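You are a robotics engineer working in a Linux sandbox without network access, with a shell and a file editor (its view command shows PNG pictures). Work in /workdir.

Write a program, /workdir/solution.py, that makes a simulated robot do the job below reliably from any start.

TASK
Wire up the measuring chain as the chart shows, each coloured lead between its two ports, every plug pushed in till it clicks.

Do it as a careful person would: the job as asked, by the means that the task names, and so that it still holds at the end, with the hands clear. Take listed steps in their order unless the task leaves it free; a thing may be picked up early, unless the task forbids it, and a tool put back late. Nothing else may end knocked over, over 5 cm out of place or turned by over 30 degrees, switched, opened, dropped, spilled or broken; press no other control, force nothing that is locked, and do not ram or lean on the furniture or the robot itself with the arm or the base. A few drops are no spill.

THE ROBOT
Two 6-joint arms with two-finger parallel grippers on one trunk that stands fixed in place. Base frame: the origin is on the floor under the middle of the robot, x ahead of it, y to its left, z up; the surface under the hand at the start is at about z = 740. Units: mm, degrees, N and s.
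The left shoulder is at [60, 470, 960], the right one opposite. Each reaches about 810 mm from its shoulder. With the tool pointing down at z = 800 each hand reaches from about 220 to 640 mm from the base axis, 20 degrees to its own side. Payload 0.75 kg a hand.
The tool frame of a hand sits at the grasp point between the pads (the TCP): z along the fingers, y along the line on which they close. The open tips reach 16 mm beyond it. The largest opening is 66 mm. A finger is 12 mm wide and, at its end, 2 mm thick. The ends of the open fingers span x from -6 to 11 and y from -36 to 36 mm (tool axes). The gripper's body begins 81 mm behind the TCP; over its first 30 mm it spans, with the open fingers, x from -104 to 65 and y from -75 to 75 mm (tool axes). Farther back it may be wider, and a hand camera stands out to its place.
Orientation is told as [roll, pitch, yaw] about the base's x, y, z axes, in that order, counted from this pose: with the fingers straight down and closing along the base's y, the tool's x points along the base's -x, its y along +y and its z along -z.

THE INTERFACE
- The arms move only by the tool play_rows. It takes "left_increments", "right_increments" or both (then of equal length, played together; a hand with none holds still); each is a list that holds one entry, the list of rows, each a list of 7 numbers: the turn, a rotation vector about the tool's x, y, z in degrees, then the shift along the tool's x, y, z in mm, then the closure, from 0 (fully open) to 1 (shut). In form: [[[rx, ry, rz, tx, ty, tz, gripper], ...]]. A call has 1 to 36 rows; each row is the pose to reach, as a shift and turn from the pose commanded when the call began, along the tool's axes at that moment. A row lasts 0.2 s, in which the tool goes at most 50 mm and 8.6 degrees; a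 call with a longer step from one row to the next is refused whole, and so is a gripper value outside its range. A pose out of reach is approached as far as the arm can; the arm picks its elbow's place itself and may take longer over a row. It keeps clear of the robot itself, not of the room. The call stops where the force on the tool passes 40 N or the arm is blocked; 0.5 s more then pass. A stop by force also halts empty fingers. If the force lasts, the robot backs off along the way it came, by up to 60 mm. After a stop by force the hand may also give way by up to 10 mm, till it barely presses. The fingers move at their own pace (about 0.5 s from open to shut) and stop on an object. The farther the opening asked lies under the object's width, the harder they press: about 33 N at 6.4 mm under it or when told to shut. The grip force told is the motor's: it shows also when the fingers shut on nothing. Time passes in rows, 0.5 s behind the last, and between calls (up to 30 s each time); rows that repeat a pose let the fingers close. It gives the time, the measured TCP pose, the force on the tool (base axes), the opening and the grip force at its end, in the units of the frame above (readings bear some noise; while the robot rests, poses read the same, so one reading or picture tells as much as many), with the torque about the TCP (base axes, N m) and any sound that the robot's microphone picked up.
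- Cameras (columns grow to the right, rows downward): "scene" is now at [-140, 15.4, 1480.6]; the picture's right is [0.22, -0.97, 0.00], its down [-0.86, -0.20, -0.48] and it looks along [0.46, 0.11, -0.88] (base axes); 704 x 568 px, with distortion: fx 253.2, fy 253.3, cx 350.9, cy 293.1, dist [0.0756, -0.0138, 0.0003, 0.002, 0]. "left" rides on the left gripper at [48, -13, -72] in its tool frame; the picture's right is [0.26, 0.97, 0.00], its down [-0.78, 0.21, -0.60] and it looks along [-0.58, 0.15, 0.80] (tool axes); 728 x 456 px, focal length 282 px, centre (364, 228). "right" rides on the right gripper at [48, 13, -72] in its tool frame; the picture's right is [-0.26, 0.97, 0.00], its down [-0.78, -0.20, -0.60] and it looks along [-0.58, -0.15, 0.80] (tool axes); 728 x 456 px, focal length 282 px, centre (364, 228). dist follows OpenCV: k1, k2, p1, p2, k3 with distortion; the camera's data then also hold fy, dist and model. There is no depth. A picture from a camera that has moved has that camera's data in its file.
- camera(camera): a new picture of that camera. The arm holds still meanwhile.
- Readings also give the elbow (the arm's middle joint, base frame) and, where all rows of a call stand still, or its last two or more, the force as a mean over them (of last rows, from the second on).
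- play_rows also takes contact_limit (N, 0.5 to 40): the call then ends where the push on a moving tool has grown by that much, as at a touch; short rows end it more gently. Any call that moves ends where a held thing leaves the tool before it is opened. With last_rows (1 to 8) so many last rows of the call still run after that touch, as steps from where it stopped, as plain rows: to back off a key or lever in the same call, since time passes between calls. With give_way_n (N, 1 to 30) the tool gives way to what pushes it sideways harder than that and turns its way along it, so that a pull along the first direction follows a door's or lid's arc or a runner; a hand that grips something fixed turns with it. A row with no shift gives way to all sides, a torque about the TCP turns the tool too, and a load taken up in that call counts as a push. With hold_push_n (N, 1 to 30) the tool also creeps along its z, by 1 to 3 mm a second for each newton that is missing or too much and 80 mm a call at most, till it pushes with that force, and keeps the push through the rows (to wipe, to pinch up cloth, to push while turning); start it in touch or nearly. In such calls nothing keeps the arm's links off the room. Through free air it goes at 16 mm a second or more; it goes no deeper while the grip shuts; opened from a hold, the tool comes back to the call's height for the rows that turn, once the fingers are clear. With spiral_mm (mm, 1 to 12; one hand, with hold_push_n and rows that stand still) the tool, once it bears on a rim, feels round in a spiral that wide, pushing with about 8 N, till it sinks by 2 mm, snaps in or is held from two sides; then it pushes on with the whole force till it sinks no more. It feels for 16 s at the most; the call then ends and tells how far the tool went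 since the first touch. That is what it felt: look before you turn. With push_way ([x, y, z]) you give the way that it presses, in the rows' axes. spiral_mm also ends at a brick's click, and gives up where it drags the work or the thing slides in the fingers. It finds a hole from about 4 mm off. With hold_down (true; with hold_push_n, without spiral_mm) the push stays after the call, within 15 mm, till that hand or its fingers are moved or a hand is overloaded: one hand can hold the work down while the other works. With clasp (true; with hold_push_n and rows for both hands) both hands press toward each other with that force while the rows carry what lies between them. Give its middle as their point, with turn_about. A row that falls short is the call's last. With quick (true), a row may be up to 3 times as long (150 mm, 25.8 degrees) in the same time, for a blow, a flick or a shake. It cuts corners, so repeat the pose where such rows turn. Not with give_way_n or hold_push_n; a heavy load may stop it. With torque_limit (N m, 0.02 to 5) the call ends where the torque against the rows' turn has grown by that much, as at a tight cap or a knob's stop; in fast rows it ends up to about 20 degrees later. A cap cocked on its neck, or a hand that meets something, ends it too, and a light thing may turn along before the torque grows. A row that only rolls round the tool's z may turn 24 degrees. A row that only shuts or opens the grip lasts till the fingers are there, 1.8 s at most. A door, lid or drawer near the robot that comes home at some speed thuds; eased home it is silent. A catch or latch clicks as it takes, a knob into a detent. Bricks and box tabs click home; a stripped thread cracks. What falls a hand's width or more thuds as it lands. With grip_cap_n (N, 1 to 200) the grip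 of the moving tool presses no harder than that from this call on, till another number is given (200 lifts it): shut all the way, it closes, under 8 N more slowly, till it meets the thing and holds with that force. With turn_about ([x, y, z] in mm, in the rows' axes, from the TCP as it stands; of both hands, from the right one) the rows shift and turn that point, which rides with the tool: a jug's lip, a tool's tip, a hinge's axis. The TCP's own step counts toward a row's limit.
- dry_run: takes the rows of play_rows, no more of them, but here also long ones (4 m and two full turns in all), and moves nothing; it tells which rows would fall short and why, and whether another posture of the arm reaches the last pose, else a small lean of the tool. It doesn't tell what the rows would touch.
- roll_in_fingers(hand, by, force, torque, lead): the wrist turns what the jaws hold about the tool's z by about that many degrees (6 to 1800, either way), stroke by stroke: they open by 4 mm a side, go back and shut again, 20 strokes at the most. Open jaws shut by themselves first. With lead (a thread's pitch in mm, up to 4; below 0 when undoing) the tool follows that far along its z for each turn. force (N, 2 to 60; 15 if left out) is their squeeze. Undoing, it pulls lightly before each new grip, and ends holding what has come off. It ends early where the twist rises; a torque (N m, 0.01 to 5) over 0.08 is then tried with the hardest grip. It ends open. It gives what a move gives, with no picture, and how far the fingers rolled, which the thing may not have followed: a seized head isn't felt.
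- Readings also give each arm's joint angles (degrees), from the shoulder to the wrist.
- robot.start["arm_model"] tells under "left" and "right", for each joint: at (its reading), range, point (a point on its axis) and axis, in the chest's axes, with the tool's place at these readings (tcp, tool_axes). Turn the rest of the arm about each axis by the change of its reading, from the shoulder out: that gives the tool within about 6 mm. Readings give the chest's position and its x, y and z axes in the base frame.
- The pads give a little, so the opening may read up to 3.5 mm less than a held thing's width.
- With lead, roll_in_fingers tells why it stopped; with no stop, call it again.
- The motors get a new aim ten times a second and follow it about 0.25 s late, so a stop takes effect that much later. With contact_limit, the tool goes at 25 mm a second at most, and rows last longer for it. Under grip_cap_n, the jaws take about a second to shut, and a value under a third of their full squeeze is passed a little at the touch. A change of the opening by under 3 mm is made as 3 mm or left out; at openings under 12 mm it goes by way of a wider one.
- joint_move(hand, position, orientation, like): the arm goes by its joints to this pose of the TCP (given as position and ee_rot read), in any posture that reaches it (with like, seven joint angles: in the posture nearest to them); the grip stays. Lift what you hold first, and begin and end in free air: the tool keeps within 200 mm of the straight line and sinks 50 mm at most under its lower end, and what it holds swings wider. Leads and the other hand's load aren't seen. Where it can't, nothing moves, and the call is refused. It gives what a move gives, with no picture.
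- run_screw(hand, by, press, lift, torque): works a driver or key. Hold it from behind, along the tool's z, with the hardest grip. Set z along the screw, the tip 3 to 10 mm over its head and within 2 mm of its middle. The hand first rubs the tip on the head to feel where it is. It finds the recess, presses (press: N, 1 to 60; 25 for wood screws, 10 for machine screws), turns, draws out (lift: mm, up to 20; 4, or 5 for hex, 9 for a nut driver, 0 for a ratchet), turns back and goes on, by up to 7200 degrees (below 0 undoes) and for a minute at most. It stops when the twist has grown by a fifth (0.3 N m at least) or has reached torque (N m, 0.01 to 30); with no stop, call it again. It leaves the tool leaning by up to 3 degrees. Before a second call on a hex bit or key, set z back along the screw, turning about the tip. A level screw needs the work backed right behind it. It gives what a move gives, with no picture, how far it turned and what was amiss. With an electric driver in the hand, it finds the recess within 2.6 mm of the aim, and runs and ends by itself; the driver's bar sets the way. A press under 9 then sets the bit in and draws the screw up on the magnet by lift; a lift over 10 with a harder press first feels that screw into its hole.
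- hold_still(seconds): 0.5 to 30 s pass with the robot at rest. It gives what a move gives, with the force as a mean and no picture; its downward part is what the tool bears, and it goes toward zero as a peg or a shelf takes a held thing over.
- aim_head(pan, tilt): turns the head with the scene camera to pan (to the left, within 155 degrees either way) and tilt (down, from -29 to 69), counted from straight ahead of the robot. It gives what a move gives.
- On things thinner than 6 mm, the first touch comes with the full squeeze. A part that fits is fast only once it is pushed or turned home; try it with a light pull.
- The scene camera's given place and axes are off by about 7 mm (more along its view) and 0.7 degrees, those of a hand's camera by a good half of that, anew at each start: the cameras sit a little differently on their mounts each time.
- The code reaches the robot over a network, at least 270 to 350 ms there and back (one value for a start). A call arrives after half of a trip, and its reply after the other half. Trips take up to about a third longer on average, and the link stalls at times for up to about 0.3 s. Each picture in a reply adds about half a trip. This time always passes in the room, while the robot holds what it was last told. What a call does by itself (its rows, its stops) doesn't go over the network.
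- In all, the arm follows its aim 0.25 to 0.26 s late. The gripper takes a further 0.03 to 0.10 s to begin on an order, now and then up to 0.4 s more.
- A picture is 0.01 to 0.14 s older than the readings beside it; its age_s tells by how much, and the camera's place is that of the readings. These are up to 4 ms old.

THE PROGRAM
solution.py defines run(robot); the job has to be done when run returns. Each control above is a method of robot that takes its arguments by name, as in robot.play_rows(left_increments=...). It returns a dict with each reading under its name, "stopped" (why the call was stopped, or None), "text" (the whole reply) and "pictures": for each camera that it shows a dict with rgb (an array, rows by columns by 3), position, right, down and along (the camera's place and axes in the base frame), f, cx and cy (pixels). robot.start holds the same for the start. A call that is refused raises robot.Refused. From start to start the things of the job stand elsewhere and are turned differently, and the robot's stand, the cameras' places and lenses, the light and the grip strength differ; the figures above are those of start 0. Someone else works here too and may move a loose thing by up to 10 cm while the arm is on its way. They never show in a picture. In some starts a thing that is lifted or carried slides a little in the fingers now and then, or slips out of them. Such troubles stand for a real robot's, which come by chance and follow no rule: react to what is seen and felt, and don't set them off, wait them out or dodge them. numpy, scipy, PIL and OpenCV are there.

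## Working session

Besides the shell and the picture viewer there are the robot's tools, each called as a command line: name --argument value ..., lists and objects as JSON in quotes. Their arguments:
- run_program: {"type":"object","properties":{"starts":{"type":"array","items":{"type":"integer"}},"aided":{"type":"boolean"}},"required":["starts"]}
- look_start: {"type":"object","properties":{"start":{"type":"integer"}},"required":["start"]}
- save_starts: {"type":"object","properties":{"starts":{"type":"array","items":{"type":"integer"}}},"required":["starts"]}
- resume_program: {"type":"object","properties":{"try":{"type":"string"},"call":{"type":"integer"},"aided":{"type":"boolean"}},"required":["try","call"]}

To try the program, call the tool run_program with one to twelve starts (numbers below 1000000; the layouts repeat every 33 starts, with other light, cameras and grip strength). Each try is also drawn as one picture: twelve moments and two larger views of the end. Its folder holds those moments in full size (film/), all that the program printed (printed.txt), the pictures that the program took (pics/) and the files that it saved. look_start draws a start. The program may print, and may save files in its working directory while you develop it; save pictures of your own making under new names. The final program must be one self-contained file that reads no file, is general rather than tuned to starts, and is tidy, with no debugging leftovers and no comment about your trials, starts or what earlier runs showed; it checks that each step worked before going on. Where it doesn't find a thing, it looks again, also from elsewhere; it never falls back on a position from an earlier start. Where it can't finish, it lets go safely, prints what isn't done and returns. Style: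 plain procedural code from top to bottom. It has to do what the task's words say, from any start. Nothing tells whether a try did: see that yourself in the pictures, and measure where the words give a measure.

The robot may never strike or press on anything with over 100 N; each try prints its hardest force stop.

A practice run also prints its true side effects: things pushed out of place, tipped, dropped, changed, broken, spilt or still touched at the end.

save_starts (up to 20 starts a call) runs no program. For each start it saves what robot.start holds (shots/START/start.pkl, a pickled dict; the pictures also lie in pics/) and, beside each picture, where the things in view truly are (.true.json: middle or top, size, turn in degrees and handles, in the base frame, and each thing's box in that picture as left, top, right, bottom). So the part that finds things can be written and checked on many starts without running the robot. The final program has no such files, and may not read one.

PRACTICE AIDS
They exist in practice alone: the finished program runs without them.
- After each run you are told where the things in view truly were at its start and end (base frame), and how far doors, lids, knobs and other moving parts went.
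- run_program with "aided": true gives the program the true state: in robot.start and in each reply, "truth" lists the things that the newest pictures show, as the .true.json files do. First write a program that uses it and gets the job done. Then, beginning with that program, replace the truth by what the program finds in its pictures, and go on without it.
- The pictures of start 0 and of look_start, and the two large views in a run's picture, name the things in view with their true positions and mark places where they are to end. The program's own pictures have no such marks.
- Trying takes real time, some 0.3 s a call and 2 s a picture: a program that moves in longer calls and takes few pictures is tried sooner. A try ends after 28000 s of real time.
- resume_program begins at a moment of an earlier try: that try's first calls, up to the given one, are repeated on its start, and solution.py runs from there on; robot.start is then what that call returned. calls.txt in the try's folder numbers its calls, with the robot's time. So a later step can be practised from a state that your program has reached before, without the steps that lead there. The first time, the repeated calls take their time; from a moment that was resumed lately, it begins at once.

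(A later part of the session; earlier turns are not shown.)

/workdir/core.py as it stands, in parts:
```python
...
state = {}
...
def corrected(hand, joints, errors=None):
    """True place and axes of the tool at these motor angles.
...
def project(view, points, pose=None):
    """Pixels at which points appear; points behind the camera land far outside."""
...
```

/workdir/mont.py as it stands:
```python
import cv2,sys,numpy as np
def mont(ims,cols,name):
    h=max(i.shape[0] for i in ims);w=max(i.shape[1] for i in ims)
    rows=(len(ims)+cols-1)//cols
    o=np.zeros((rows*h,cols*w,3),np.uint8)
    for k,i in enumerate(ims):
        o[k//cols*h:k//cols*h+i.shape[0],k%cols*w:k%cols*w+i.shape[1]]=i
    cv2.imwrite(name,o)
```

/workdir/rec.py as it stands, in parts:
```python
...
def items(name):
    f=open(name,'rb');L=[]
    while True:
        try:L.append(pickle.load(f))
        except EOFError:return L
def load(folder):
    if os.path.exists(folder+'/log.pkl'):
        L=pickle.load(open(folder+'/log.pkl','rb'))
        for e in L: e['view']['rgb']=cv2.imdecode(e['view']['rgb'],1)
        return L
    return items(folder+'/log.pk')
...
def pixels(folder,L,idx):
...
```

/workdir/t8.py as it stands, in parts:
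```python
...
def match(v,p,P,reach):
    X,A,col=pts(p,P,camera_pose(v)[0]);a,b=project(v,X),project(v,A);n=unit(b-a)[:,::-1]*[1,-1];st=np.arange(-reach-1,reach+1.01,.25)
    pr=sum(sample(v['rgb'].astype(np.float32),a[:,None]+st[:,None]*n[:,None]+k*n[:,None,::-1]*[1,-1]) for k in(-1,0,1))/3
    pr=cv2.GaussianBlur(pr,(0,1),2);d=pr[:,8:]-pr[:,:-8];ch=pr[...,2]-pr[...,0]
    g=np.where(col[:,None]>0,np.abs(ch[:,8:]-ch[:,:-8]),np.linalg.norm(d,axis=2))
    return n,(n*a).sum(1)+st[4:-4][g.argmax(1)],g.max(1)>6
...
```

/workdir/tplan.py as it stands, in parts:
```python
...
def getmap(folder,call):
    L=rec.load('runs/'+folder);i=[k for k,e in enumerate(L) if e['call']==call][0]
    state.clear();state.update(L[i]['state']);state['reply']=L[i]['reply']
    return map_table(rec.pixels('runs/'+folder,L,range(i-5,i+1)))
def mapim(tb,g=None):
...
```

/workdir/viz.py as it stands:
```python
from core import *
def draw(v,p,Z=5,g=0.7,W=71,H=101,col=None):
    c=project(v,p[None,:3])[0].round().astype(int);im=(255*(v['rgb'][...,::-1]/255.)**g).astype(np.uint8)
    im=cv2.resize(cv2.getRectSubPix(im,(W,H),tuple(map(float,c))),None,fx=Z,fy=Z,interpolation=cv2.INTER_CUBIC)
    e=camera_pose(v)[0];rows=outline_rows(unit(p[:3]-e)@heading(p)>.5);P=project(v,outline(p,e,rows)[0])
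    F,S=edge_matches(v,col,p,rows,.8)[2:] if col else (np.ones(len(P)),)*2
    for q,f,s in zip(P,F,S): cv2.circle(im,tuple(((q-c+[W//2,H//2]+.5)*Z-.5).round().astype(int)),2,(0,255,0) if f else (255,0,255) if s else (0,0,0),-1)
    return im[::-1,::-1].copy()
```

```bash
cd /workdir; cut -c1-210 runs/020_start0/trace.txt | sed 's/the commanded pose.*//; s/  */ /g' | head -150
```

```text
survey left True [442.6 25.2 0.6] [-1. 0.5 0.2 4.3 0.9 2.3] cpu 4
survey right True [439. 20.4 0.2] [ 1. -0.2 -0. -2.8 1.4 0.4] cpu 7
@70 t=166 map 2.1s r[-251 319 99]1.7 r[-208 324 99]1.7 y[-195 -181 108]1.9 y[-153 -169 110]1.9 g[-71 340 90]1.9 g[-28 341 89]1.7 b[-205 69 92]1.9 b[-161 71 93]1.9 w[ -89 -124 101]1.8 w[ -54 -
GRIP 0.1s ('white', 10, 'right', 'r7', '[ -54 -115 104]', 'turn', 0, 'lean', 26, 'roll', -7, -24, 'op 22 cost 2.0', False)
 @73 again [ 0.9 -0.5 -1.3 0.2 -2.9]
 @74 run_in [-1.1 1.1 1.5] [-0.3 0.4 0.6 -0.1 -0.4 -0.1]
 @76 take 13.7 32.7 [-1.5 -0. -0.4]
 @78 refit None rings ['[ 0. 0.1 -0.3]']
 -> failed []
@93 t=219 map 2.3s r[-208 324 99]1.8 r[-251 319 98]1.7 y[-154 -167 108]1.9 y[-196 -183 107]1.8 g[-71 340 90]1.9 g[-27 342 89]1.7 b[-205 69 93]1.9 b[-161 72 92]1.9 w[-121 -139 88]1.9 w[-116 -
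GRIP 0.4s ('blue', 9, 'right', 'r7', '[-161 72 92]', 'turn', 0, 'lean', 32, 'roll', 0, -12, 'op 26 cost 0.7', False)
 @96 again [ 0.5 -0.5 -2.6 1.3 -2.3]
 @97 run_in [ 0.6 -0.7 -1.2] [-0.2 0.2 -0.1 0.3 -0.3 0. ]
 @99 take 13.3 33.0 [0.7 0. 0.5]
 @101 refit ('[-0.6 -0. 1.7]', '[ 0.4 -3.9]') rings ['[ 0. -0.3 -0.2]']
 @103 run_in [-0.3 -0. 0.7] [-0.3 0.5 -0.2 -0.3 -0.1 -0. ]
 @108 push False depth 11.3 13.3
 # 109 play_rows ['the right tool went since the first touch: [6.5, 0.1, 0.9]', 'heard: snap', 'stopped in row 3 (right hand): it sank and bears again, or is held from two sides; 
 @109 feel True
 -> seated [9]
@123 t=296 map 2.3s r[-251 318 99]1.8 r[-208 325 99]1.8 y[-153 -168 108]1.9 y[-195 -181 106]1.9 g[-71 340 91]1.9 g[-27 341 89]1.7 b[-195 -39 89]1.9 w[-121 -139 87]1.8
GRIP 0.1s ('blue', 6, 'right', 'r7', '[-195 -39 89]', 'turn', 0, 'lean', 32, 'roll', 7, 0, 'op 22 cost 1.0', False)
 @126 again [-0.4 1.9 -3.9 0.9 1.2]
 @127 run_in [-0.1 -2. -0.6] [-0.2 0.4 -0.5 0.5 -0. 0.2]
 @129 take 13.3 32.8 [-0.3 0. 0.4]
 @131 refit ('[-1.7 -0.5 2.1]', '[ 0.2 -1.3]') rings ['[ 0. -0.2 0.1]']
 @133 run_in [-1.2 -0.2 -0.8] [-0.4 0.3 -0.7 0.7 0. -0.6]
 # 136 play_rows ['stopped in row 6 (right hand): the arm was blocked; 
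 # 137 play_rows ['stopped in row 5 (right hand): the arm was blocked; 
 @138 push False depth 8.8 13.3
 # 139 play_rows ['the right tool went since the first touch: [3.8, -0.4, -1.3]']
 # 140 play_rows ['the right tool went since the first touch: [0.8, 0.1, 0.2]']
 @140 feel False
 -> doubtful [9]
@154 t=397 map 2.2s r[-251 318 99]1.8 r[-208 324 99]1.8 y[-153 -168 108]1.9 y[-197 -182 108]1.8 g[-71 340 91]1.9 g[-28 342 88]1.7 w[-121 -139 88]1.8 w[-115 -244 30]1.4
GRIP 0.3s ('blue', 6, 'right', 'r3', '[-41 -35 372]', 'turn', 0, 'lean', 20, 'roll', 0, None, 'op 17 cost 4.8', (54, '[-100 0 40]'))
 @157 again [ 0.8 -3.9 0. 0. 0. ]
 @161 run_in [ 2. -3.2 -1.8] [3.6 0.6 0.7 2.7 1.5 0.3]
 @163 take 5.9 33.5 [-0.1 0. -2.1]
 # 164 play_rows ['stopped in row 6 (right hand): the force on the tool passed its limit at 40 N (the readings are from after the']
 -> failed [9]
@178 t=449 map 2.3s r[-251 319 99]1.8 r[-208 325 99]1.8 y[-154 -167 108]1.9 y[-195 -181 106]1.9 g[-71 340 91]1.9 g[-29 332 254]1.5 b[-16 -62 14]1.3 w[-121 -139 87]1.9
GRIP 0.1s ('blue', 6, 'right', 'r7', '[-16 -62 14]', 'turn', 0, 'lean', 32, 'roll', 0, 0, 'op 20 cost 1.1', False)
 @181 again None
 @181 take 19.5 0.0 None
 -> failed [9]
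@195 t=482 map 2.3s r[-208 324 99]1.8 r[-251 318 98]1.7 y[-154 -168 108]1.9 y[-195 -181 105]1.9 g[-71 340 91]1.9 g[-28 344 89]1.5 b[-13 -44 17]1.6 b[-16 -58 12]1.4 w[-121 -139 87]1.9
GRIP 0.4s ('blue', 6, 'right', 'r3', '[-47 -55 381]', 'turn', 0, 'lean', 20, 'roll', 0, None, 'op 17 cost 4.4', (36, '[-100 -25 20]'))
 @198 again [ 0.7 -1.9 0. 0. 0. ]
 @200 run_in [ 1.3 -1.1 -0.8] [ 0.2 -0.1 0.8 -0.2 -0. 0.4]
 @202 take 0.8 32.0 None
 -> failed [9]
@216 t=525 map 2.2s r[-208 325 99]1.8 r[-251 319 99]1.7 y[-153 -168 108]1.9 y[-195 -181 106]1.9 g[-71 340 91]1.9 g[-28 333 253]1.4 b[-12 -49 24]1.6 b[-16 -63 18]1.3 w[-121 -139 88]1.8 w[-115 -245 
GRIP 0.4s ('blue', 6, 'right', 'r3', '[-61 -73 384]', 'turn', 0, 'lean', 20, 'roll', 0, None, 'op 17 cost 4.7', (54, '[-80 -25 20]'))
 @219 again [ 0.4 -0.9 0. 0. 0. ]
 @223 run_in [ 0.2 -0.2 -0.8] [ 0.2 -0.4 1. 0.4 -0.2 -0.2]
 @225 take 2.3 33.2 None
 -> failed [9]
@239 t=576 map 2.4s r[-208 324 99]1.8 r[-251 318 99]1.7 y[-154 -168 108]1.9 y[-195 -181 105]1.8 g[-71 340 91]1.9 g[-29 331 253]1.5 b[-12 -52 29]1.5 b[-15 -66 19]1.3 w[-121 -139 87]1.9
GRIP 0.4s ('blue', 6, 'right', 'r3', '[-77 -85 385]', 'turn', 0, 'lean', 20, 'roll', 0, None, 'op 17 cost 5.1', (72, '[-80 -25 20]'))
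 @242 again [0. 0. 0. 0. 0.]
 @244 run_in [ 2.1 0.3 -0. ] [ 0.2 -0.2 0.9 -0.2 -0.2 0.4]
 @246 take 3.1 33.3 [ 0.7 0. -1. ]
 -> shifted [9]
@261 t=622 map 2.3s r[-207 324 99]1.8 r[-251 318 99]1.7 y[-153 -167 108]1.9 y[-195 -181 105]1.8 g[-71 340 91]1.9 g[-28 332 255]1.4 b[-103 -17 62]1.9 w[-121 -139 87]1.9
GRIP 0.1s ('blue', 6, 'right', 'r7', '[-103 -17 62]', 'turn', 0, 'lean', 20, 'roll', 0, 0, 'op 26 cost 0.7', False)
 @264 again [ 0.9 -0.2 -3. 1.6 1.9]
 @267 run_in [ 0.9 0.2 -0.1] [ 0.3 -0.3 1. -0.1 -0.3 0.2]
 @269 take 13.7 32.6 [-0.3 0. -0.4]
 @271 refit ('[-1. -0.1 1.3]', '[0. 0.7]') rings ['[ 0. -0.1 -0.1]']
 @275 run_in [ 0.4 -0.3 0.6] [ 0. -0.5 0.4 0.3 -0.3 -0.6]
 # 278 play_rows ['heard: snap', 'stopped in row 5 (right hand): the arm was blocked; 
 @279 push True depth 9.5 13.7
 -> seated [6, 9]
@293 t=697 map 1.9s r[-208 324 99]1.8 r[-251 318 99]1.7 y[-196 -180 105]1.9 y[-153 -167 109]1.8 g[-71 340 91]1.9 g[-27 341 91]1.7 w[-121 -139 87]1.9 w[-116 -247 24]1.3
GRIP 2.3s ('green', 3, 'left', 'r7', '[-71 340 91]', 'turn', 0, 'lean', 14, 'roll', -7, 0, 'op 22 cost 1.7', False)
 @296 again [ 0.8 -1. -1.4 1. 1.3]
 @299 run_in [-1. -1.5 0.4] [ 0.5 0.8 0.8 1.4 -0.1 -0.9]
 @301 take 13.7 32.6 [-1.2 -0. 0.1]
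 @303 refit ('[-1.4 0.1 2.9]', '[0. 0.1]') rings ['[ 0. 0. -0.4]']
 @305 run_in [-0.3 -1.1 0.5] [ 0.6 0.6 0.1 0.5 -0.3 -0. ]
 @310 push False depth 8.9 13.7
 # 311 play_rows ['the left tool went since the first touch: [4.6, -1.2, -3.2]', 'heard: snap', 'stopped in row 3 (left hand): it sank and bears again, or is held from two sides; 
 @311 feel True
 -> seated [3, 6, 9]
@325 t=784 map 1.9s r[-207 324 99]1.8 r[-251 318 99]1.7 y[-196 -181 107]1.9 y[-153 -167 109]1.8 g[-49 282 69]1.9 g[-89 167 199]1.3 w[-121 -139 87]1.8 w[-116 -248 23]1.4
GRIP 0.3s ('green', 8, 'left', 'r7', '[-49 282 69]', 'turn', 0, 'lean', 15, 'roll', -8, None, 'op 22 cost 3.4', (None, '[-80 25 20]'))
 @328 again [ 0.9 -0.6 -1.6 -0.6 0.2]
 @329 run_in [-0.2 -1.1 1.4] [-0.1 0.6 0.3 -0.1 0.1 -0.1]
 @331 take 13.7 33.3 [-0.4 -0. -0.1]
 -> shifted [3, 6, 9]
@346 t=830 map 2.5s r[-251 318 99]1.7 r[-207 324 98]1.7 y[-196 -182 107]1.9 y[-153 -168 109]1.8 g[-80 187 46]1.9 g[-86 174 254]1.3 w[-121 -140 88]1.8 w[-116 -248 26]1.5
GRIP 0.3s ('green', 8, 'left', 'r3', '[-127 163 382]', 'turn', 0, 'lean', 20, 'roll', 0, None, 'op 17 cost 4.9', (54, '[-120 75 60]'))
 @349 again [ 0.8 -1.9 0. 0. 0. ]
 @351 run_in [ 0.5 -0.7 0.6] [-0.3 0.4 0.3 -0.9 0.1 0.5]
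 @353 take 5.1 33.0 [-0.9 -0. -1.4]
 # 354 play_rows ['stopped in row 12 (left hand): the arm was blocked; 
 -> failed [3, 6, 9]
@368 t=879 map 2.6s r[-251 318 99]1.8 r[-207 324 99]1.8 y[-196 -181 107]1.9 y[-154 -167 109]1.8 g[-82 171 87]1.8 g[-128 46 267]1.5 w[-121 -139 88]1.9 w[-115 -245 30]1.3
GRIP 0.6s ('green', 8, 'left', 'r7', '[-82 171 87]', 'turn', 25, 'lean', 15, 'roll', 0, None, 'op 34 cost 3.9', (None, '[-140 100 60]'))
 @371 again None
 @371 take 33.9 0.0 None
 -> failed [3, 6, 9]
@385 t=917 map 2.7s r[-207 324 98]1.8 r[-251 318 99]1.7 y[-196 -182 107]1.9 y[-153 -168 109]1.8 g[-82 171 86]1.8 g[-127 45 266]1.5 w[-121 -140 87]1.8 w[-115 -248 25]1.4
GRIP 0.7s ('green', 8, 'left', 'r7', '[-82 171 86]', 'turn', -155, 'lean', 0, 'roll', 0, None, 'op 34 cost 5.3', (None, '[-160 75 80]'))
 @388 again [-2.1 -0.6 3.4 -9. -6.7]
 @391 run_in [ 0.6 -1.2 1.8] [ 0.4 1.8 0.5 1.1 -0.2 -1.6]
 @393 take 12.5 33.4 [ 0.6 -0. 3.2]
 # 394 play_rows ['stopped in row 3 (left hand): the held thing left the tool; 
 -> failed [3, 6, 9]
@408 t=968 map 2.8s r[-208 324 99]1.8 r[-251 319 99]1.7 y[-196 -181 107]1.9 y[-154 -167 109]1.8 g[-83 180 92]1.8 g[-78 148 66]1.4 w[-121 -139 87]1.9 w[-112 -242 36]1.3
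GRIP 0.8s ('green', 8, 'left', 'r7', '[-83 180 92]', 'turn', 0, 'lean', -15, 'roll', 0, None, 'op 26 cost 5.3', (None, '[-140 100 60]'))
 @411 again [-2.1 -0.5 1.7 -5.3 0.2]
 @412 run_in [-1.5 0. 0.4] [-0.2 0.4 0.5 -0. -0.4 -0.1]
 @414 take 13.7 32.9 [-0.4 0. -0.1]
 -> shifted [3, 6, 9]
@429 t=1016 map 2.8s r[-208 324 99]1.8 r[-251 319 99]1.7 y[-196 -181 107]1.9 y[-153 -167 109]1.8 g[-137 142 76]1.9 g[-95 48 277]1.4 w[-121 -139 87]1.9 w[-115 -248 24]1.4
GRIP 0.1s ('green', 8, 'right', 'r7', '[-137 142 76]', 'turn', 0, 'lean', 32, 'roll', 0, -12, 'op 26 cost 0.6', False)
 @432 again [ 0.4 0. -2.4 -1.8 -1.8]
 @434 run_in [-0.5 -0.6 -1.5] [-0.2 -0.2 1.3 0.9 -1.5 -0.9]
 @436 take 13.3 33.2 [3.5 0. 1.7]
 @438 refit ('[-0.4 -0.2 1.7]', '[ 0.3 -4.6]') rings ['[ 0. -0.4 0.1]']
 @442 run_in [-0. -0.1 0.5] [-1.5 0.8 0.3 -0.8 -0.3 -0.3]
 # 446 play_rows ['stopped in row 5 (right hand): the arm was blocked; 
 @447 push False depth 9.0 13.3
 # 448 play_rows ['the right tool went since the first touch: [4.5, -0.4, -1.2]', 'heard: snap', 'stopped in row 3 (right hand): it sank and bears again, or is held from two sides; 
 @448 feel True
 -> seated [3, 6, 8, 9]
@462 t=1105 map 1.8s r[-207 324 99]1.8 r[-251 319 97]1.7 y[-154 -168 108]1.9 y[-196 -181 105]1.9 w[-121 -139 88]1.8 w[-115 -247 273]1.4
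GRIP 0.3s ('yellow', 5, 'right', 'r7', '[-154 -168 108]', 'turn', 0, 'lean', 32, 'roll', 0, 12, 'op 26 cost 1.0', False)
 @465 again [ 0.5 -1.4 -1.2 -1. -4.9]
 @466 run_in [-1. -0.6 1. ] [-0.1 0.5 0.3 -0.3 -0.2 0.6]
 @468 take 13.3 32.9 [-1.7 -0. 1. ]
 @470 refit ('[0.7 0.7 0.5]', '[ -0.3 -12.5]') rings ['[ 0. -0.5 0.9]']
 @472 run_in [-0.2 -0.1 -0.9] [-0.4 0.4 -0.6 0.1 -0.1 -0.1]
 # 475 play_rows ['heard: snap', 'stopped in row 4 (right hand): the arm was blocked; 
 @476 push True depth 9.1 13.3
 -> seated [3, 5, 6, 8, 9]
@490 t=1170 map 1.7s r[-207 325 99]1.8 r[-251 319 98]1.7 y[-45 33 182]1.3 w[-121 -141 87]1.9 w[-110 -239 25]1.6
GRIP 0.7s ('red', 4, 'left', 'r7', '[-207 325 99]', 'turn', 0, 'lean', 32, 'roll', 13, 0, 'op 22 cost 1.9', False)
 @493 again [ 0.5 -1.4 0.3 -0.4 -1.3]
 @495 run_in [-0.2 -1.4 0.2] [-0.1 0.9 -0.4 0.5 0.1 -0.5]
 @497 take 13.7 33.2 [-0.4 -0. 0.6]
 @499 refit ('[-0.5 -0.1 2. ]', '[-0.3 -2. ]') rings ['[ 0. 0.2 -0. ]']
 @502 run_in [-0.4 0.5 -0.1] [ 0.3 0.6 -0.4 0.4 -0.4 0.1]
 @506 push True depth 8.8 13.7
 -> seated [3, 4, 5, 6, 8, 9]
@520 t=1242 map 2.4s r[-252 313 98]1.7 w[-121 -141 88]1.9 w[-111 -240 25]1.7
GRIP 1.2s ('yellow', 2, 'right', 'r3', '[-251 -106 179]', 'turn', 0, 'lean', 20, 'roll', 0, None, 'op 17 cost 4.8', (36, '[-140 25 40]'))
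 @524 again [0. 2. 0. 0. 0.]
```

View /workdir/runs/020_start0/film.png

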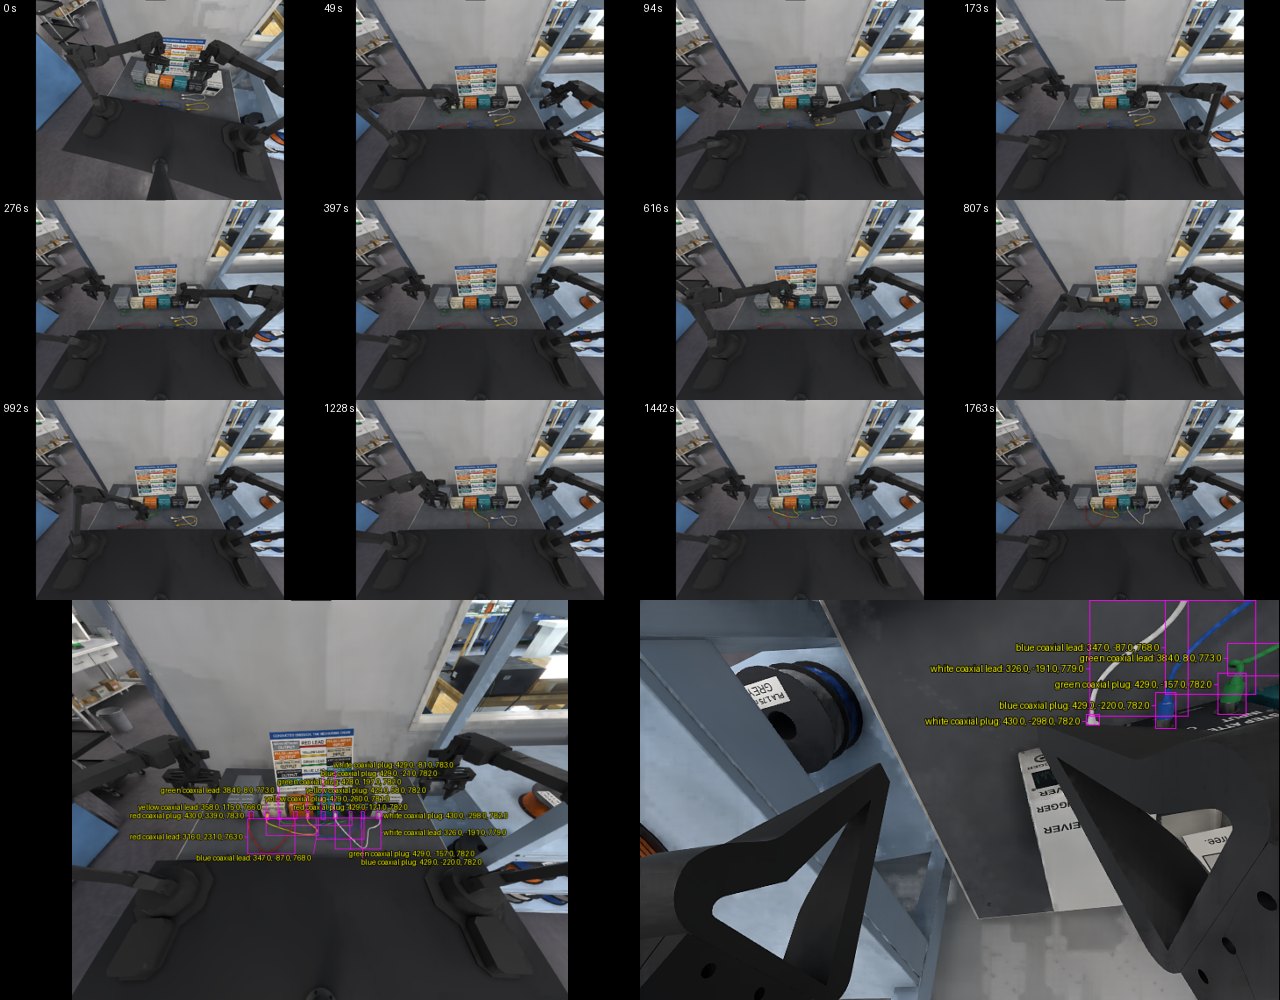

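```bash
cd /workdir; python3 tplan.py 020_start0:93 020_start0:325 020_start0:346 020_start0:429 020_start0:490 >/dev/null
```

```text
(no output)
```

View /workdir/v/a.png

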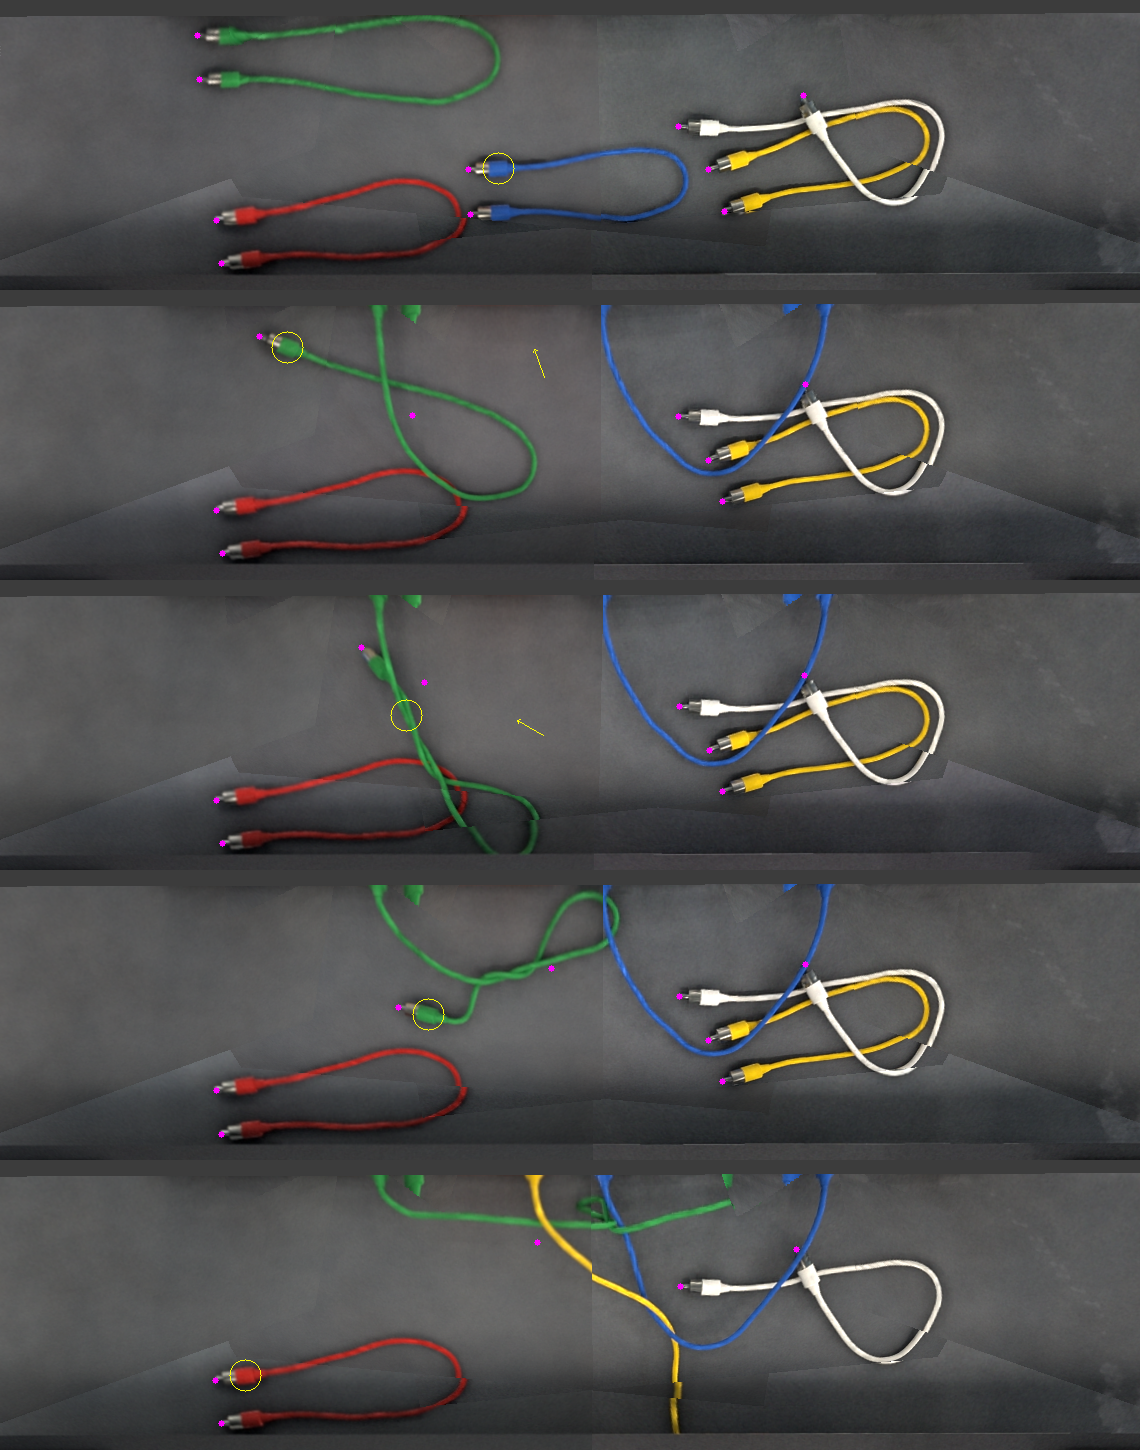

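```bash
cd /workdir; cat > tr.sh <<'E'
# compact trace: no maps
grep -v '^@' runs/$1/trace.txt | grep -v 'run_in' | sed "s/the commanded pose.*//; s/[',()]//g; s/play_rows//; s/stopped in row//; s/the .* tool went since the first touch://; s/it sank and bears.*/sank/; s/the force on the tool passed its limit at/FORCE/; s/the readings are.*//; s/the arm was//; s/\(left\|right\) hand://; s/again \[.*/again/; s/rings.*//; s/GRIP [0-9.]*s/G/; s/  */ /g; s/-> \([a-z]*\).*/-> \1@@/" | tr -d '\n' | sed 's/@@/\n/g'
E
sh tr.sh 020_start0 | tail -n +20; echo; sh tr.sh 020_start10 | cut -c1-330
```

```text
G yellow 2 left r7 [-169 99 90] turn 0 lean 32 roll 0 12 op 26 cost 1.0 False @546 again @550 take 13.3 32.8 [-0.3 0. 1.7] @552 refit [0.6 0. 2.2] [ 0.3 -11.3]  @560 push False depth 8.5 13.3 # 561 [ [13.7 -0.7 2.6] 3 sank # 562 [ [5.1 -1.7 4.3] heard: snap 3 sank @562 feel True -> seated
G red 1 left r3 [-234 241 450] turn 140 lean 40 roll 0 None op 31 cost 6.9 54 [-140 275 80] @579 again @582 take 3.5 33.3 [-0.8 0. 0.2] -> shifted
G red 1 left r7 [-110 261 48] turn 0 lean 32 roll 0 24 op 26 cost 1.1 False @600 again @604 take 13.7 33.1 [ 1. 0. -0.5] @606 refit [-0.5 -0.1 1.3] [ 0.5 -1. ]  @614 push True depth 10.2 13.7 -> seated
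G white 10 right r7 [-111 -239 25] turn 0 lean 38 roll 0 -24 op 20 cost 4.0 False @631 again @631 take 20.7 0.2 None -> failed
G white 10 right r3 [-143 -256 393] turn 0 lean 0 roll 0 None op 17 cost 5.2 36 [-160 -200 -60] @648 again @652 take 3.1 32.1 [-0.6 -0. -0.5] -> shifted
G white 10 right r7 [-152 -202 306] turn 0 lean 32 roll 0 -24 op 26 cost 1.0 False @670 again @674 take 13.7 32.9 [ 0.6 0. -1.9] @676 refit [-1.1 -0.4 4.4] [ -0.3 -16. ]  @683 push False depth 2.9 13.7 @685 refit [ 2.3 0.3 -1.7] [ 0.4 15.5]  @692 push True depth 10.4 13.7 -> seated
G white 7 right r7 [-139 -200 79] turn 0 lean 26 roll 7 0 op 22 cost 1.2 False @709 again @713 take 13.7 32.7 [-1. -0. -0.] @715 refit [-0.2 -0.1 2.2] [ 0.1 -2.9]  @721 push True depth 9.1 13.7 -> seated

survey left True [554.4 -24.1 0.8] [ 1.2 0. -0. -1.3 -0.5 3.9] cpu 3survey right True [548.1 -29.8 0.1] [ 0.1 -0.1 -0.3 -0.3 -0.4 -1.1] cpu 6G white 10 right r7 [ -72 -135 106] turn 0 lean 20 roll -7 -12 op 22 cost 1.8 False @73 again @76 take 13.7 33.2 [ 0.1 -0. 0.3] @78 refit [-0.3 -0.3 0.9] [-0.5 1.7]  @85 push True depth 8.3
G white 7 right r7 [ -69 -275 39] turn 0 lean 14 roll 0 0 op 26 cost 1.0 False @102 again @105 take 13.7 33.4 [ 0.2 -0. -0. ] @107 refit [ 0.3 1. -3.7] [-0.5 7.4]  # 112 [ 5 blocked;  @113 push False depth 3.5 13.7 # 114 [ [2.6 -0.8 0.2]] # 115 [ [1.3 -1.0 4.3]] @115 feel False # 117 [ 3 FORCE 40 N  -> doubtful
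G white 7 right r3 [ -23 -110 367] turn 0 lean 20 roll 0 None op 17 cost 4.5 36 [ -80 -200 -20] @132 again @136 take 6.8 32.8 [-1.7 -0. -0.4] # 137 [ 4 FORCE 40 N  -> failed
G white 7 right r3 [ -44 -119 373] turn 0 lean 20 roll 0 None op 17 cost 5.1 54 [ -80 -200 -20] @154 again @157 take 0.0 23.7 None -> failed
G white 7 right r3 [ -60 -126 378] turn 0 lean 20 roll 0 None op 17 cost 5.7 72 [-200 -375 80] @174 again @177 take 0.0 26.3 None -> failed
G white 7 right r3 [ -86 -140 381] turn 0 lean 20 roll 0 None op 17 cost 5.6 72 [-200 -375 80] @194 again @197 take 0.0 29.6 None -> failed
G white 7 right r3 [ -20 -116 381] turn 180 lean -20 roll 0 None op 17 cost 6.2 36 [ -80 -225 -40] @214 again None @214 take 17.3 0.4 None -> failed
G white 7 right r7 [-12 -98 13] turn 180 lean -30 roll 0 None op 20 cost 5.8 None [ -80 -200 -20] @232 again None @232 take 19.8 0.1 None -> failed
G white 7 right r3 [ -77 -123 385] turn 0 lean 0 roll 0 None op 17 cost 5.8 90 [ -80 -150 20] @249 again @252 take 0.7 32.6 None -> failed
G white 7 right r3 [ -41 -114 371] turn 180 lean 0 roll 0 None op 17 cost 6.5 54 [ -80 -200 -20] @269 again @272 take 7.6 32.9 None -> failed
G white 7 right r3 [-110 -139 381] turn 0 lean 0 roll 0 None op 17 cost 6.2 108 [ -80 -150 20] @289 again @293 take 2.2 32.8 None -> failed
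G blue 9 right r7 [-45 -4 101] turn 0 lean 14 roll -7 0 op 22 cost 1.5 False @310 again @313 take 13.7 33.0 [-1.6 -0. -0.3] @315 refit [-0.4 -0.3 0.2] [0.4 1.6]  @322 push True depth 9.7 13.7 -> seated
G blue 6 right r7 [-97 -14 81] turn 0 lean 32 roll 0 0 op 26 cost 0.5 False @339 again @342 take 13.3 33.0 [-0.3 0. 0.2] @344 refit [-0.4 -0.4 0. ] [0.2 1.7]  # 350 [heard: snap 5 blocked;  @351 push True depth 9.5 13.7 -> seated
G white 7 right r3 [ -59 -119 375] turn 0 lean 0 roll 0 None op 17 cost 6.3 72 [-100 -100 20] @368 again @371 take 0.0 29.8 None -> failed
G green 8 left r7 [-41 224 100] turn 0 lean 15 roll -8 None op 22 cost 3.5 None [-200 -25 0] @388 again @393 take 13.7 32.8 [-0.3 -0. 1.4] -> shifted
G green 8 right r7 [-201 -29 349] turn 0 lean 20 roll 0 0 op 26 cost 0.6 False @411 again @415 take 13.7 33.6 [0.6 0. 0.2] @417 refit [-0.5 -0.4 1.1] [ 0. -6.3]  @424 push True depth 10.0 13.7 -> seated
G green 3 left r7 [-114 180 89] turn 0 lean 26 roll 0 0 op 26 cost 0.4 False @441 again @446 take 13.7 32.7 [ 1.9 -0. -0.8] @448 refit [-0.7 0.3 1. ] [1.2 1.1]  @456 push False depth 9.0 13.7 # 457 [ [2.3 -0.9 -1.4] heard: snap 3 sank @457 feel True -> seated
G red 4 left r7 [-136 432 71] turn 0 lean 32 roll 0 0 op 26 cost 0.5 False @474 again @478 take 13.3 32.7 [-1.6 0. 0.7] @480 refit [ 0.2 -0. 1.2] [ 0.7 -2.7]  @486 push True depth 9.2 13.3 -> seated
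G red 1 left r7 [-180 362 81] turn 0 lean 26 roll 0 12 op 26 cost 0.9 False @503 again @507 take 13.7 33.0 [-0.1 0. -0.2] @509 refit [-0.8 0.3 1.6] [ 1.1 -0.9]  @516 push True depth 8.9 13.7 -> seated
G yellow 5 right r3 [-151 -223 491] turn 0 lean 20 roll 0 None op 17 cost 4.7 36 [-100 25 20] @533 again @537 take 4.0 32.9 [-0.8 -0. -0.1] -> shifted
G yellow 5 right r7 [-143 18 68] turn 0 lean 26 roll 0 24 op 26 cost 1.5 False @555 again @558 take 13.7 33.2 [-2.5 -0. -0.2] @560 refit [-0.2 -0.3 -0.3] [0. 1.4]  # 565 [ 5 blocked;  # 566 [ 6 blocked;  @567 push False depth 6.5 13.7 # 568 [ [5.0 0.5 -1.6] heard: snap 3 sank @568 feel True -> seated
G yellow 2 right r3 [-267 -144 552] turn 0 lean 20 roll 0 None op 17 cost 5.2 36 [-120 50 0] @585 again @589 take 3.2 33.1 [-0.4 0. 0. ] -> shifted
G yellow 2 left r7 [-136 76 71] turn 0 lean 14 roll 0 0 op 26 cost 0.8 False @608 again @612 take 13.3 33.0 [-0.3 -0. 0.3] @614 refit [-0.7 0.2 0.6] [0.5 1.8]  @623 push False depth 8.8 13.7 # 624 [ [1.1 -0.4 -0.3] heard: snap 3 sank @624 feel True -> seated
G white 7 right r3 [-90 -34 457] turn 0 lean 20 roll 0 None op 11 cost 6.9 36 [-140 -75 80] @641 again None @641 take 11.5 0.1 None -> failed
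G white 7 right r3 [-88 -54 456] turn 0 lean 20 roll 0 None op 11 cost 7.2 54 [-140 -75 80] @658 again @662 take 1.8 33.0 None -> failed
G white 7 right r3 [-93 -39 458] turn 0 lean 0 roll 0 None op 11 cost 8.0 36 [-140 -75 80] @679 again @683 take 1.4 33.2 None -> failed
G white 7 right r3 [-92 -38 457] turn 0 lean 40 roll 0 None op 11 cost 8.5 36 [-140 -75 80] @700 again @704 take 1.8 32.5 None -> failed
G white 7 right r3 [-87 -85 457] turn 0 lean 20 roll 0 None op 17 cost 5.5 90 [-140 -75 80] @721 again @726 take 0.7 33.0 None -> failed
G white 7 right r3 [-87 -85 457] turn 0 lean 0 roll 0 None op 17 cost 6.6 90 [-140 -75 60] @743 again @747 take 1.4 33.0 None -> failed
G white 7 right r3 [-87 -86 457] turn 140 lean -20 roll 0 None op 31 cost 9.4 90 [-120 -175 100] @764 again None @764 take 31.0 0.1 None -> failed
G white 7 right r3 [ -77 -160 461] turn 0 lean 0 roll 0 None op 11 cost 9.8 162 [-120 -175 100] @781 again @785 take 0.0 28.3 None -> failed
G white 7 right r3 [-89 -68 457] turn 0 lean 0 roll 0 None op 15 cost 6.5 72 [-140 -75 80] @802 again @807 take 2.9 32.9 [-1. 0. -1.4] # 808 [ 9 FORCE 40 N  -> failed
G white 7 right r3 [-140 -73 445] turn 0 lean 20 roll 0 None op 17 cost 5.6 90 [-180 -250 80] @825 again @828 take 2.2 33.4 None -> failed
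G white 7 right r3 [-122 -26 412] turn 0 lean 20 roll 0 None op 17 cost 4.6 36 [-200 -50 100] @845 again @848 take 2.9 32.9 [-0.2 -0. -2.1] # 849 [ 11 FORCE 40 N  -> failed
G white 7 right r3 [-137 -37 410] turn 0 lean 20 roll 0 None op 17 cost 5.7 90 [-180 -275 80] @866 again @871 take 4.0 33.3 [-0.3 0. -0.3] # 872 [ 9 FORCE 40 N  -> failed
G white 7 right r7 [-91 -29 50] turn 0 lean 26 roll 0 0 op 26 cost 4.9 False @889 again @894 take 13.3 32.8 [-1.1 0. 0.5] @896 refit [ 1.1 -0.3 1.8] [ 0.2 -5.7]  @904 push True depth 9.3 13.3 -> seated
```

```bash
cd /workdir; grep '^@' runs/020_start10/trace.txt | cut -d' ' -f1 | tr '\n' ' '; cat >> tplan.py <<'E'
def sheet(items,name='v/a.png',cols=2,s=.68):
    mont([cv2.resize(mapim(getmap(f,c))[:,120:-80],None,fx=s,fy=s,interpolation=cv2.INTER_AREA) for f,c in items],cols,name)
E
python3 - <<'E'
from tplan import *
import re
C=[int(l.split()[0][1:]) for l in open('runs/020_start10/trace.txt') if l[0]=='@']
sheet([('020_start10',C[k]) for k in(1,2,12,13,15,16,17,18,19,20,21,23)])
E
```

```text
@70 @99 @129 @151 @171 @191 @211 @228 @246 @266 @286 @307 @336 @365 @385 @408 @438 @471 @500 @530 @552 @582 @605 @638 @655 @676 @697 @718 @740 @761 @778 @799 @822 @842 @863 @886 
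```

View /workdir/v/a.png

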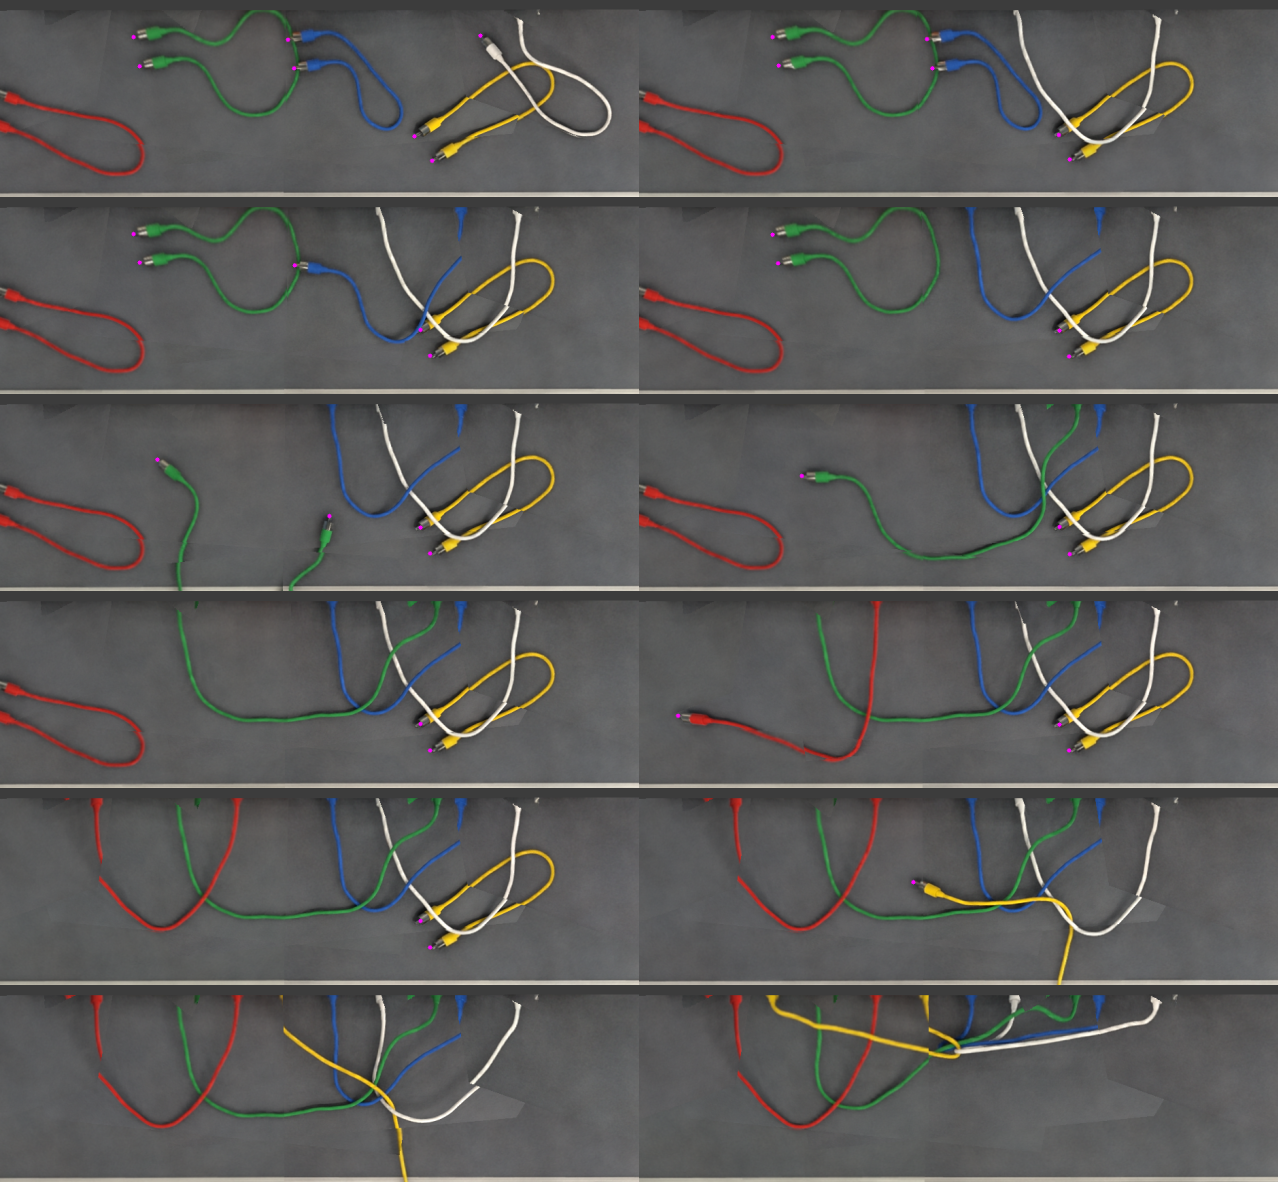

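```bash
cd /workdir; cat > tpush.py <<'E'
from tplan import *
import re
def pushes(f):
    M={m['call']:m for m in rec.items('runs/%s/moves.pk'%f)};L=rec.load('runs/'+f);T=open('runs/%s/trace.txt'%f).read().split('\n');state.update(L[-1]['state'])
    for l in T:
        if l.startswith('GRIP'): g=l
        m=re.match(r'  @(\d+) run_in',l)
        if m: c0=int(m[1])
        m=re.match(r'  @(\d+) push (\w+)',l)
        if m:
            c1=int(m[1]);h=M[c0]['hand'];p0=corrected(h,M[c0]['q'])[0]
            print(g.split('(')[1][:22],M[c0]['q'].round(),m[2])
            print('   ',' | '.join('%s F%s%s%s'%((corrected(h,M[c]['q'])[0]-p0-[4.5,0,0]).round(1),np.round(M[c]['reply'][h+'_force']).astype(int),'B'*bool(M[c]['stop']),'*'*('heard' in M[c]['reply'])) for c in range(c0+2,c1) if c in M))
if __name__=='__main__':
    for f in sys.argv[1:]: pushes(f)
E
python3 tpush.py 020_start0 020_start10 | sed 's/  */ /g; s/\[ /[/g'; python3 - <<'E'
from tplan import *
from viz import draw
ims=[]
for f,calls in(('020_start0',(78,676,685,715)),('020_start10',(78,107,896))):
    L=rec.load('runs/'+f)
    for c in calls:
        i=[k for k,e in enumerate(L) if e['call']==c][0];state.update(L[i]['state']);v=rec.pixels('runs/'+f,L,[i])[0]
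        p,a=corrected(v['camera'],v['joints']);c=project(v,(p+a@[2,0,12])[None])[0]
        ims.append(cv2.resize(cv2.getRectSubPix(v['rgb'][...,::-1].copy(),(90,130),(float(c[0]),float(c[1]+12))),None,fx=4,fy=4,interpolation=cv2.INTER_CUBIC)[::-1,::-1])
mont(ims,4,'v/a.png')
E
```

```text
'blue', 9, 'right', 'r [49. 38. 104. -51. 38. 91.] False
 [6.5 -0.5 -0.4] F[-15 -1 3] | [10.3 -0.5 0.5] F[-15 -1 2] | [11.6 0.1 1.3] F[-10 -1 -1]
'blue', 6, 'right', 'r [61. 56. 65. -32. 48. 82.] False
 [8. -1.2 1.6] F[-18 -5 0] | [9.3 -0.7 2.1] F[2 5 1]B | [9.9 -1.1 2.3] F[3 5 3]B
'blue', 6, 'right', 'r [57. 59. 58. -17. 53. 68.] True
 [5.6 -0.9 -1.2] F[-20 -8 1] | [9. -0.7 -0.8] F[2 1 -3]B*
'green', 3, 'left', 'r [-41. 37. 97. 11. 35. -56.] False
 [3.3 1.1 -0.8] F[-20 4 0] | [7.1 1.6 -0.2] F[-14 -3 -2] | [9.2 1.7 0.4] F[-13 0 0]
'green', 8, 'right', ' [54. 44. 91. -44. 45. 86.] False
 [6.8 -0.5 -0.5] F[-16 4 2] | [8. -0.3 0.2] F[-15 3 3] | [8.9 -0. 0.7] F[0 1 1]B
'yellow', 5, 'right', [61. 64. 50. -19. 45. 76.] True
 [5. -0.3 0.8] F[-18 -3 2] | [9.1 0.1 2.6] F[3 3 0]B*
'red', 4, 'left', 'r7' [-55. 43. 93. 44. 34. -98.] True
 [5.7 0.7 0.5] F[-16 2 1] | [9.4 0.9 1.5] F[-16 4 0]*
'yellow', 2, 'left', ' [-43. 34. 109. 47. 34. -87.] False
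 [6.2 0.7 0.8] F[-17 1 0] | [8. 0.6 1.3] F[-14 -1 0] | [9.2 0.7 1.5] F[-15 -1 0]
'red', 1, 'left', 'r7' [-40. 34. 119. 69. 39. -101.] True
 [5.7 1.5 0.1] F[-15 2 0] | [7.8 1.7 0.2] F[-15 1 -2] | [10.1 1.2 1.2] F[-10 1 -2]*
'white', 10, 'right', [42. 37. 105. -40. 46. 70.] False
 [3.2 -0.3 -1.2] F[-19 1 4] | [3.5 -0.3 -1.1] F[-21 1 5] | [5.9 0.1 0.2] F[-19 -2 4]
'white', 10, 'right', [46. 37. 114. -68. 42. 98.] True
 [6.4 -1.5 -0.9] F[-13 -2 2] | [8. -1.7 -1.1] F[-12 1 0] | [10.9 -1.6 -0.3] F[-9 1 -2]*
'white', 7, 'right', ' [56. 48. 81. -30. 40. 79.] True
 [7.1 -1.3 -1. ] F[-17 -2 1] | [10.7 -1.5 0.2] F[-14 0 0]*
'white', 10, 'right', [23. 41. 94. -33. 36. 47.] True
 [5.1 -1.6 -0.3] F[-18 -2 3] | [6.7 -1.9 -0.4] F[-14 0 2] | [8.9 -2.4 -0.2] F[-11 1 0]*
'white', 7, 'right', ' [42. 55. 68. -23. 42. 58.] False
 [4.2 0.6 0. ] F[-19 -2 3] | [4.7 0.5 -0.2] F[-22 -5 2] | [4.9 0.2 0.1] F[1 0 2]B
'blue', 9, 'right', 'r [26. 45. 84. -9. 40. 34.] True
 [5.8 -0.9 -1.3] F[-14 1 0] | [7.8 -0.5 -1. ] F[-15 0 -1] | [10.2 -0.7 0.1] F[-13 0 -4]*
'blue', 6, 'right', 'r [49. 60. 59. -35. 45. 73.] True
 [4.9 0.3 -0.9] F[-19 -3 0] | [6.7 0. -1. ] F[-17 -3 -2] | [8.5 -0.6 0.2] F[-3 -6 -2]B*
'green', 8, 'right', ' [32. 51. 72. -7. 49. 38.] True
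 [5.5 -1. -1. ] F[-20 -2 -1] | [7.4 -1.3 -0.9] F[-10 4 1] | [10. -1.3 -0.5] F[-13 1 -3]*
'green', 3, 'left', 'r [-42. 52. 74. 29. 38. -63.] False
 [6. 0.8 -2. ] F[-13 -3 -3] | [8. 0.9 -1.5] F[-11 -3 -2] | [9. 1. -1.] F[-12 -1 -6]
'red', 4, 'left', 'r7' [-50. 60. 60. 36. 44. -75.] True
 [7.5 0.6 0.7] F[-18 4 1] | [9.7 0.5 1. ] F[-17 4 0]*
'red', 1, 'left', 'r7' [-31. 44. 91. 41. 36. -62.] True
 [4.5 0.2 -0.3] F[-16 0 0] | [6.9 0.5 -0. ] F[-15 1 -1] | [8.2 0.6 0.3] F[-10 -2 -2]*
'yellow', 5, 'right', [51. 63. 59. -33. 23. 86.] False
 [6. -1.3 0.2] F[-18 -4 1] | [6.4 -2.1 -0. ] F[-2 -2 1]B | [7.4 -2.1 0.2] F[-2 -2 2]B
'yellow', 2, 'left', ' [-35. 47. 82. 23. 35. -54.] False
 [4.7 0.2 -0.9] F[-16 -4 0] | [6. 0. -0.8] F[-16 -4 0] | [9. 0.3 -0.2] F[-11 -6 0]
'white', 7, 'right', ' [44. 53. 73. -35. 38. 70.] True
 [5.4 -0.5 -0.5] F[-20 -5 -1] | [9. -0.4 -0.3] F[-12 2 0]*
```

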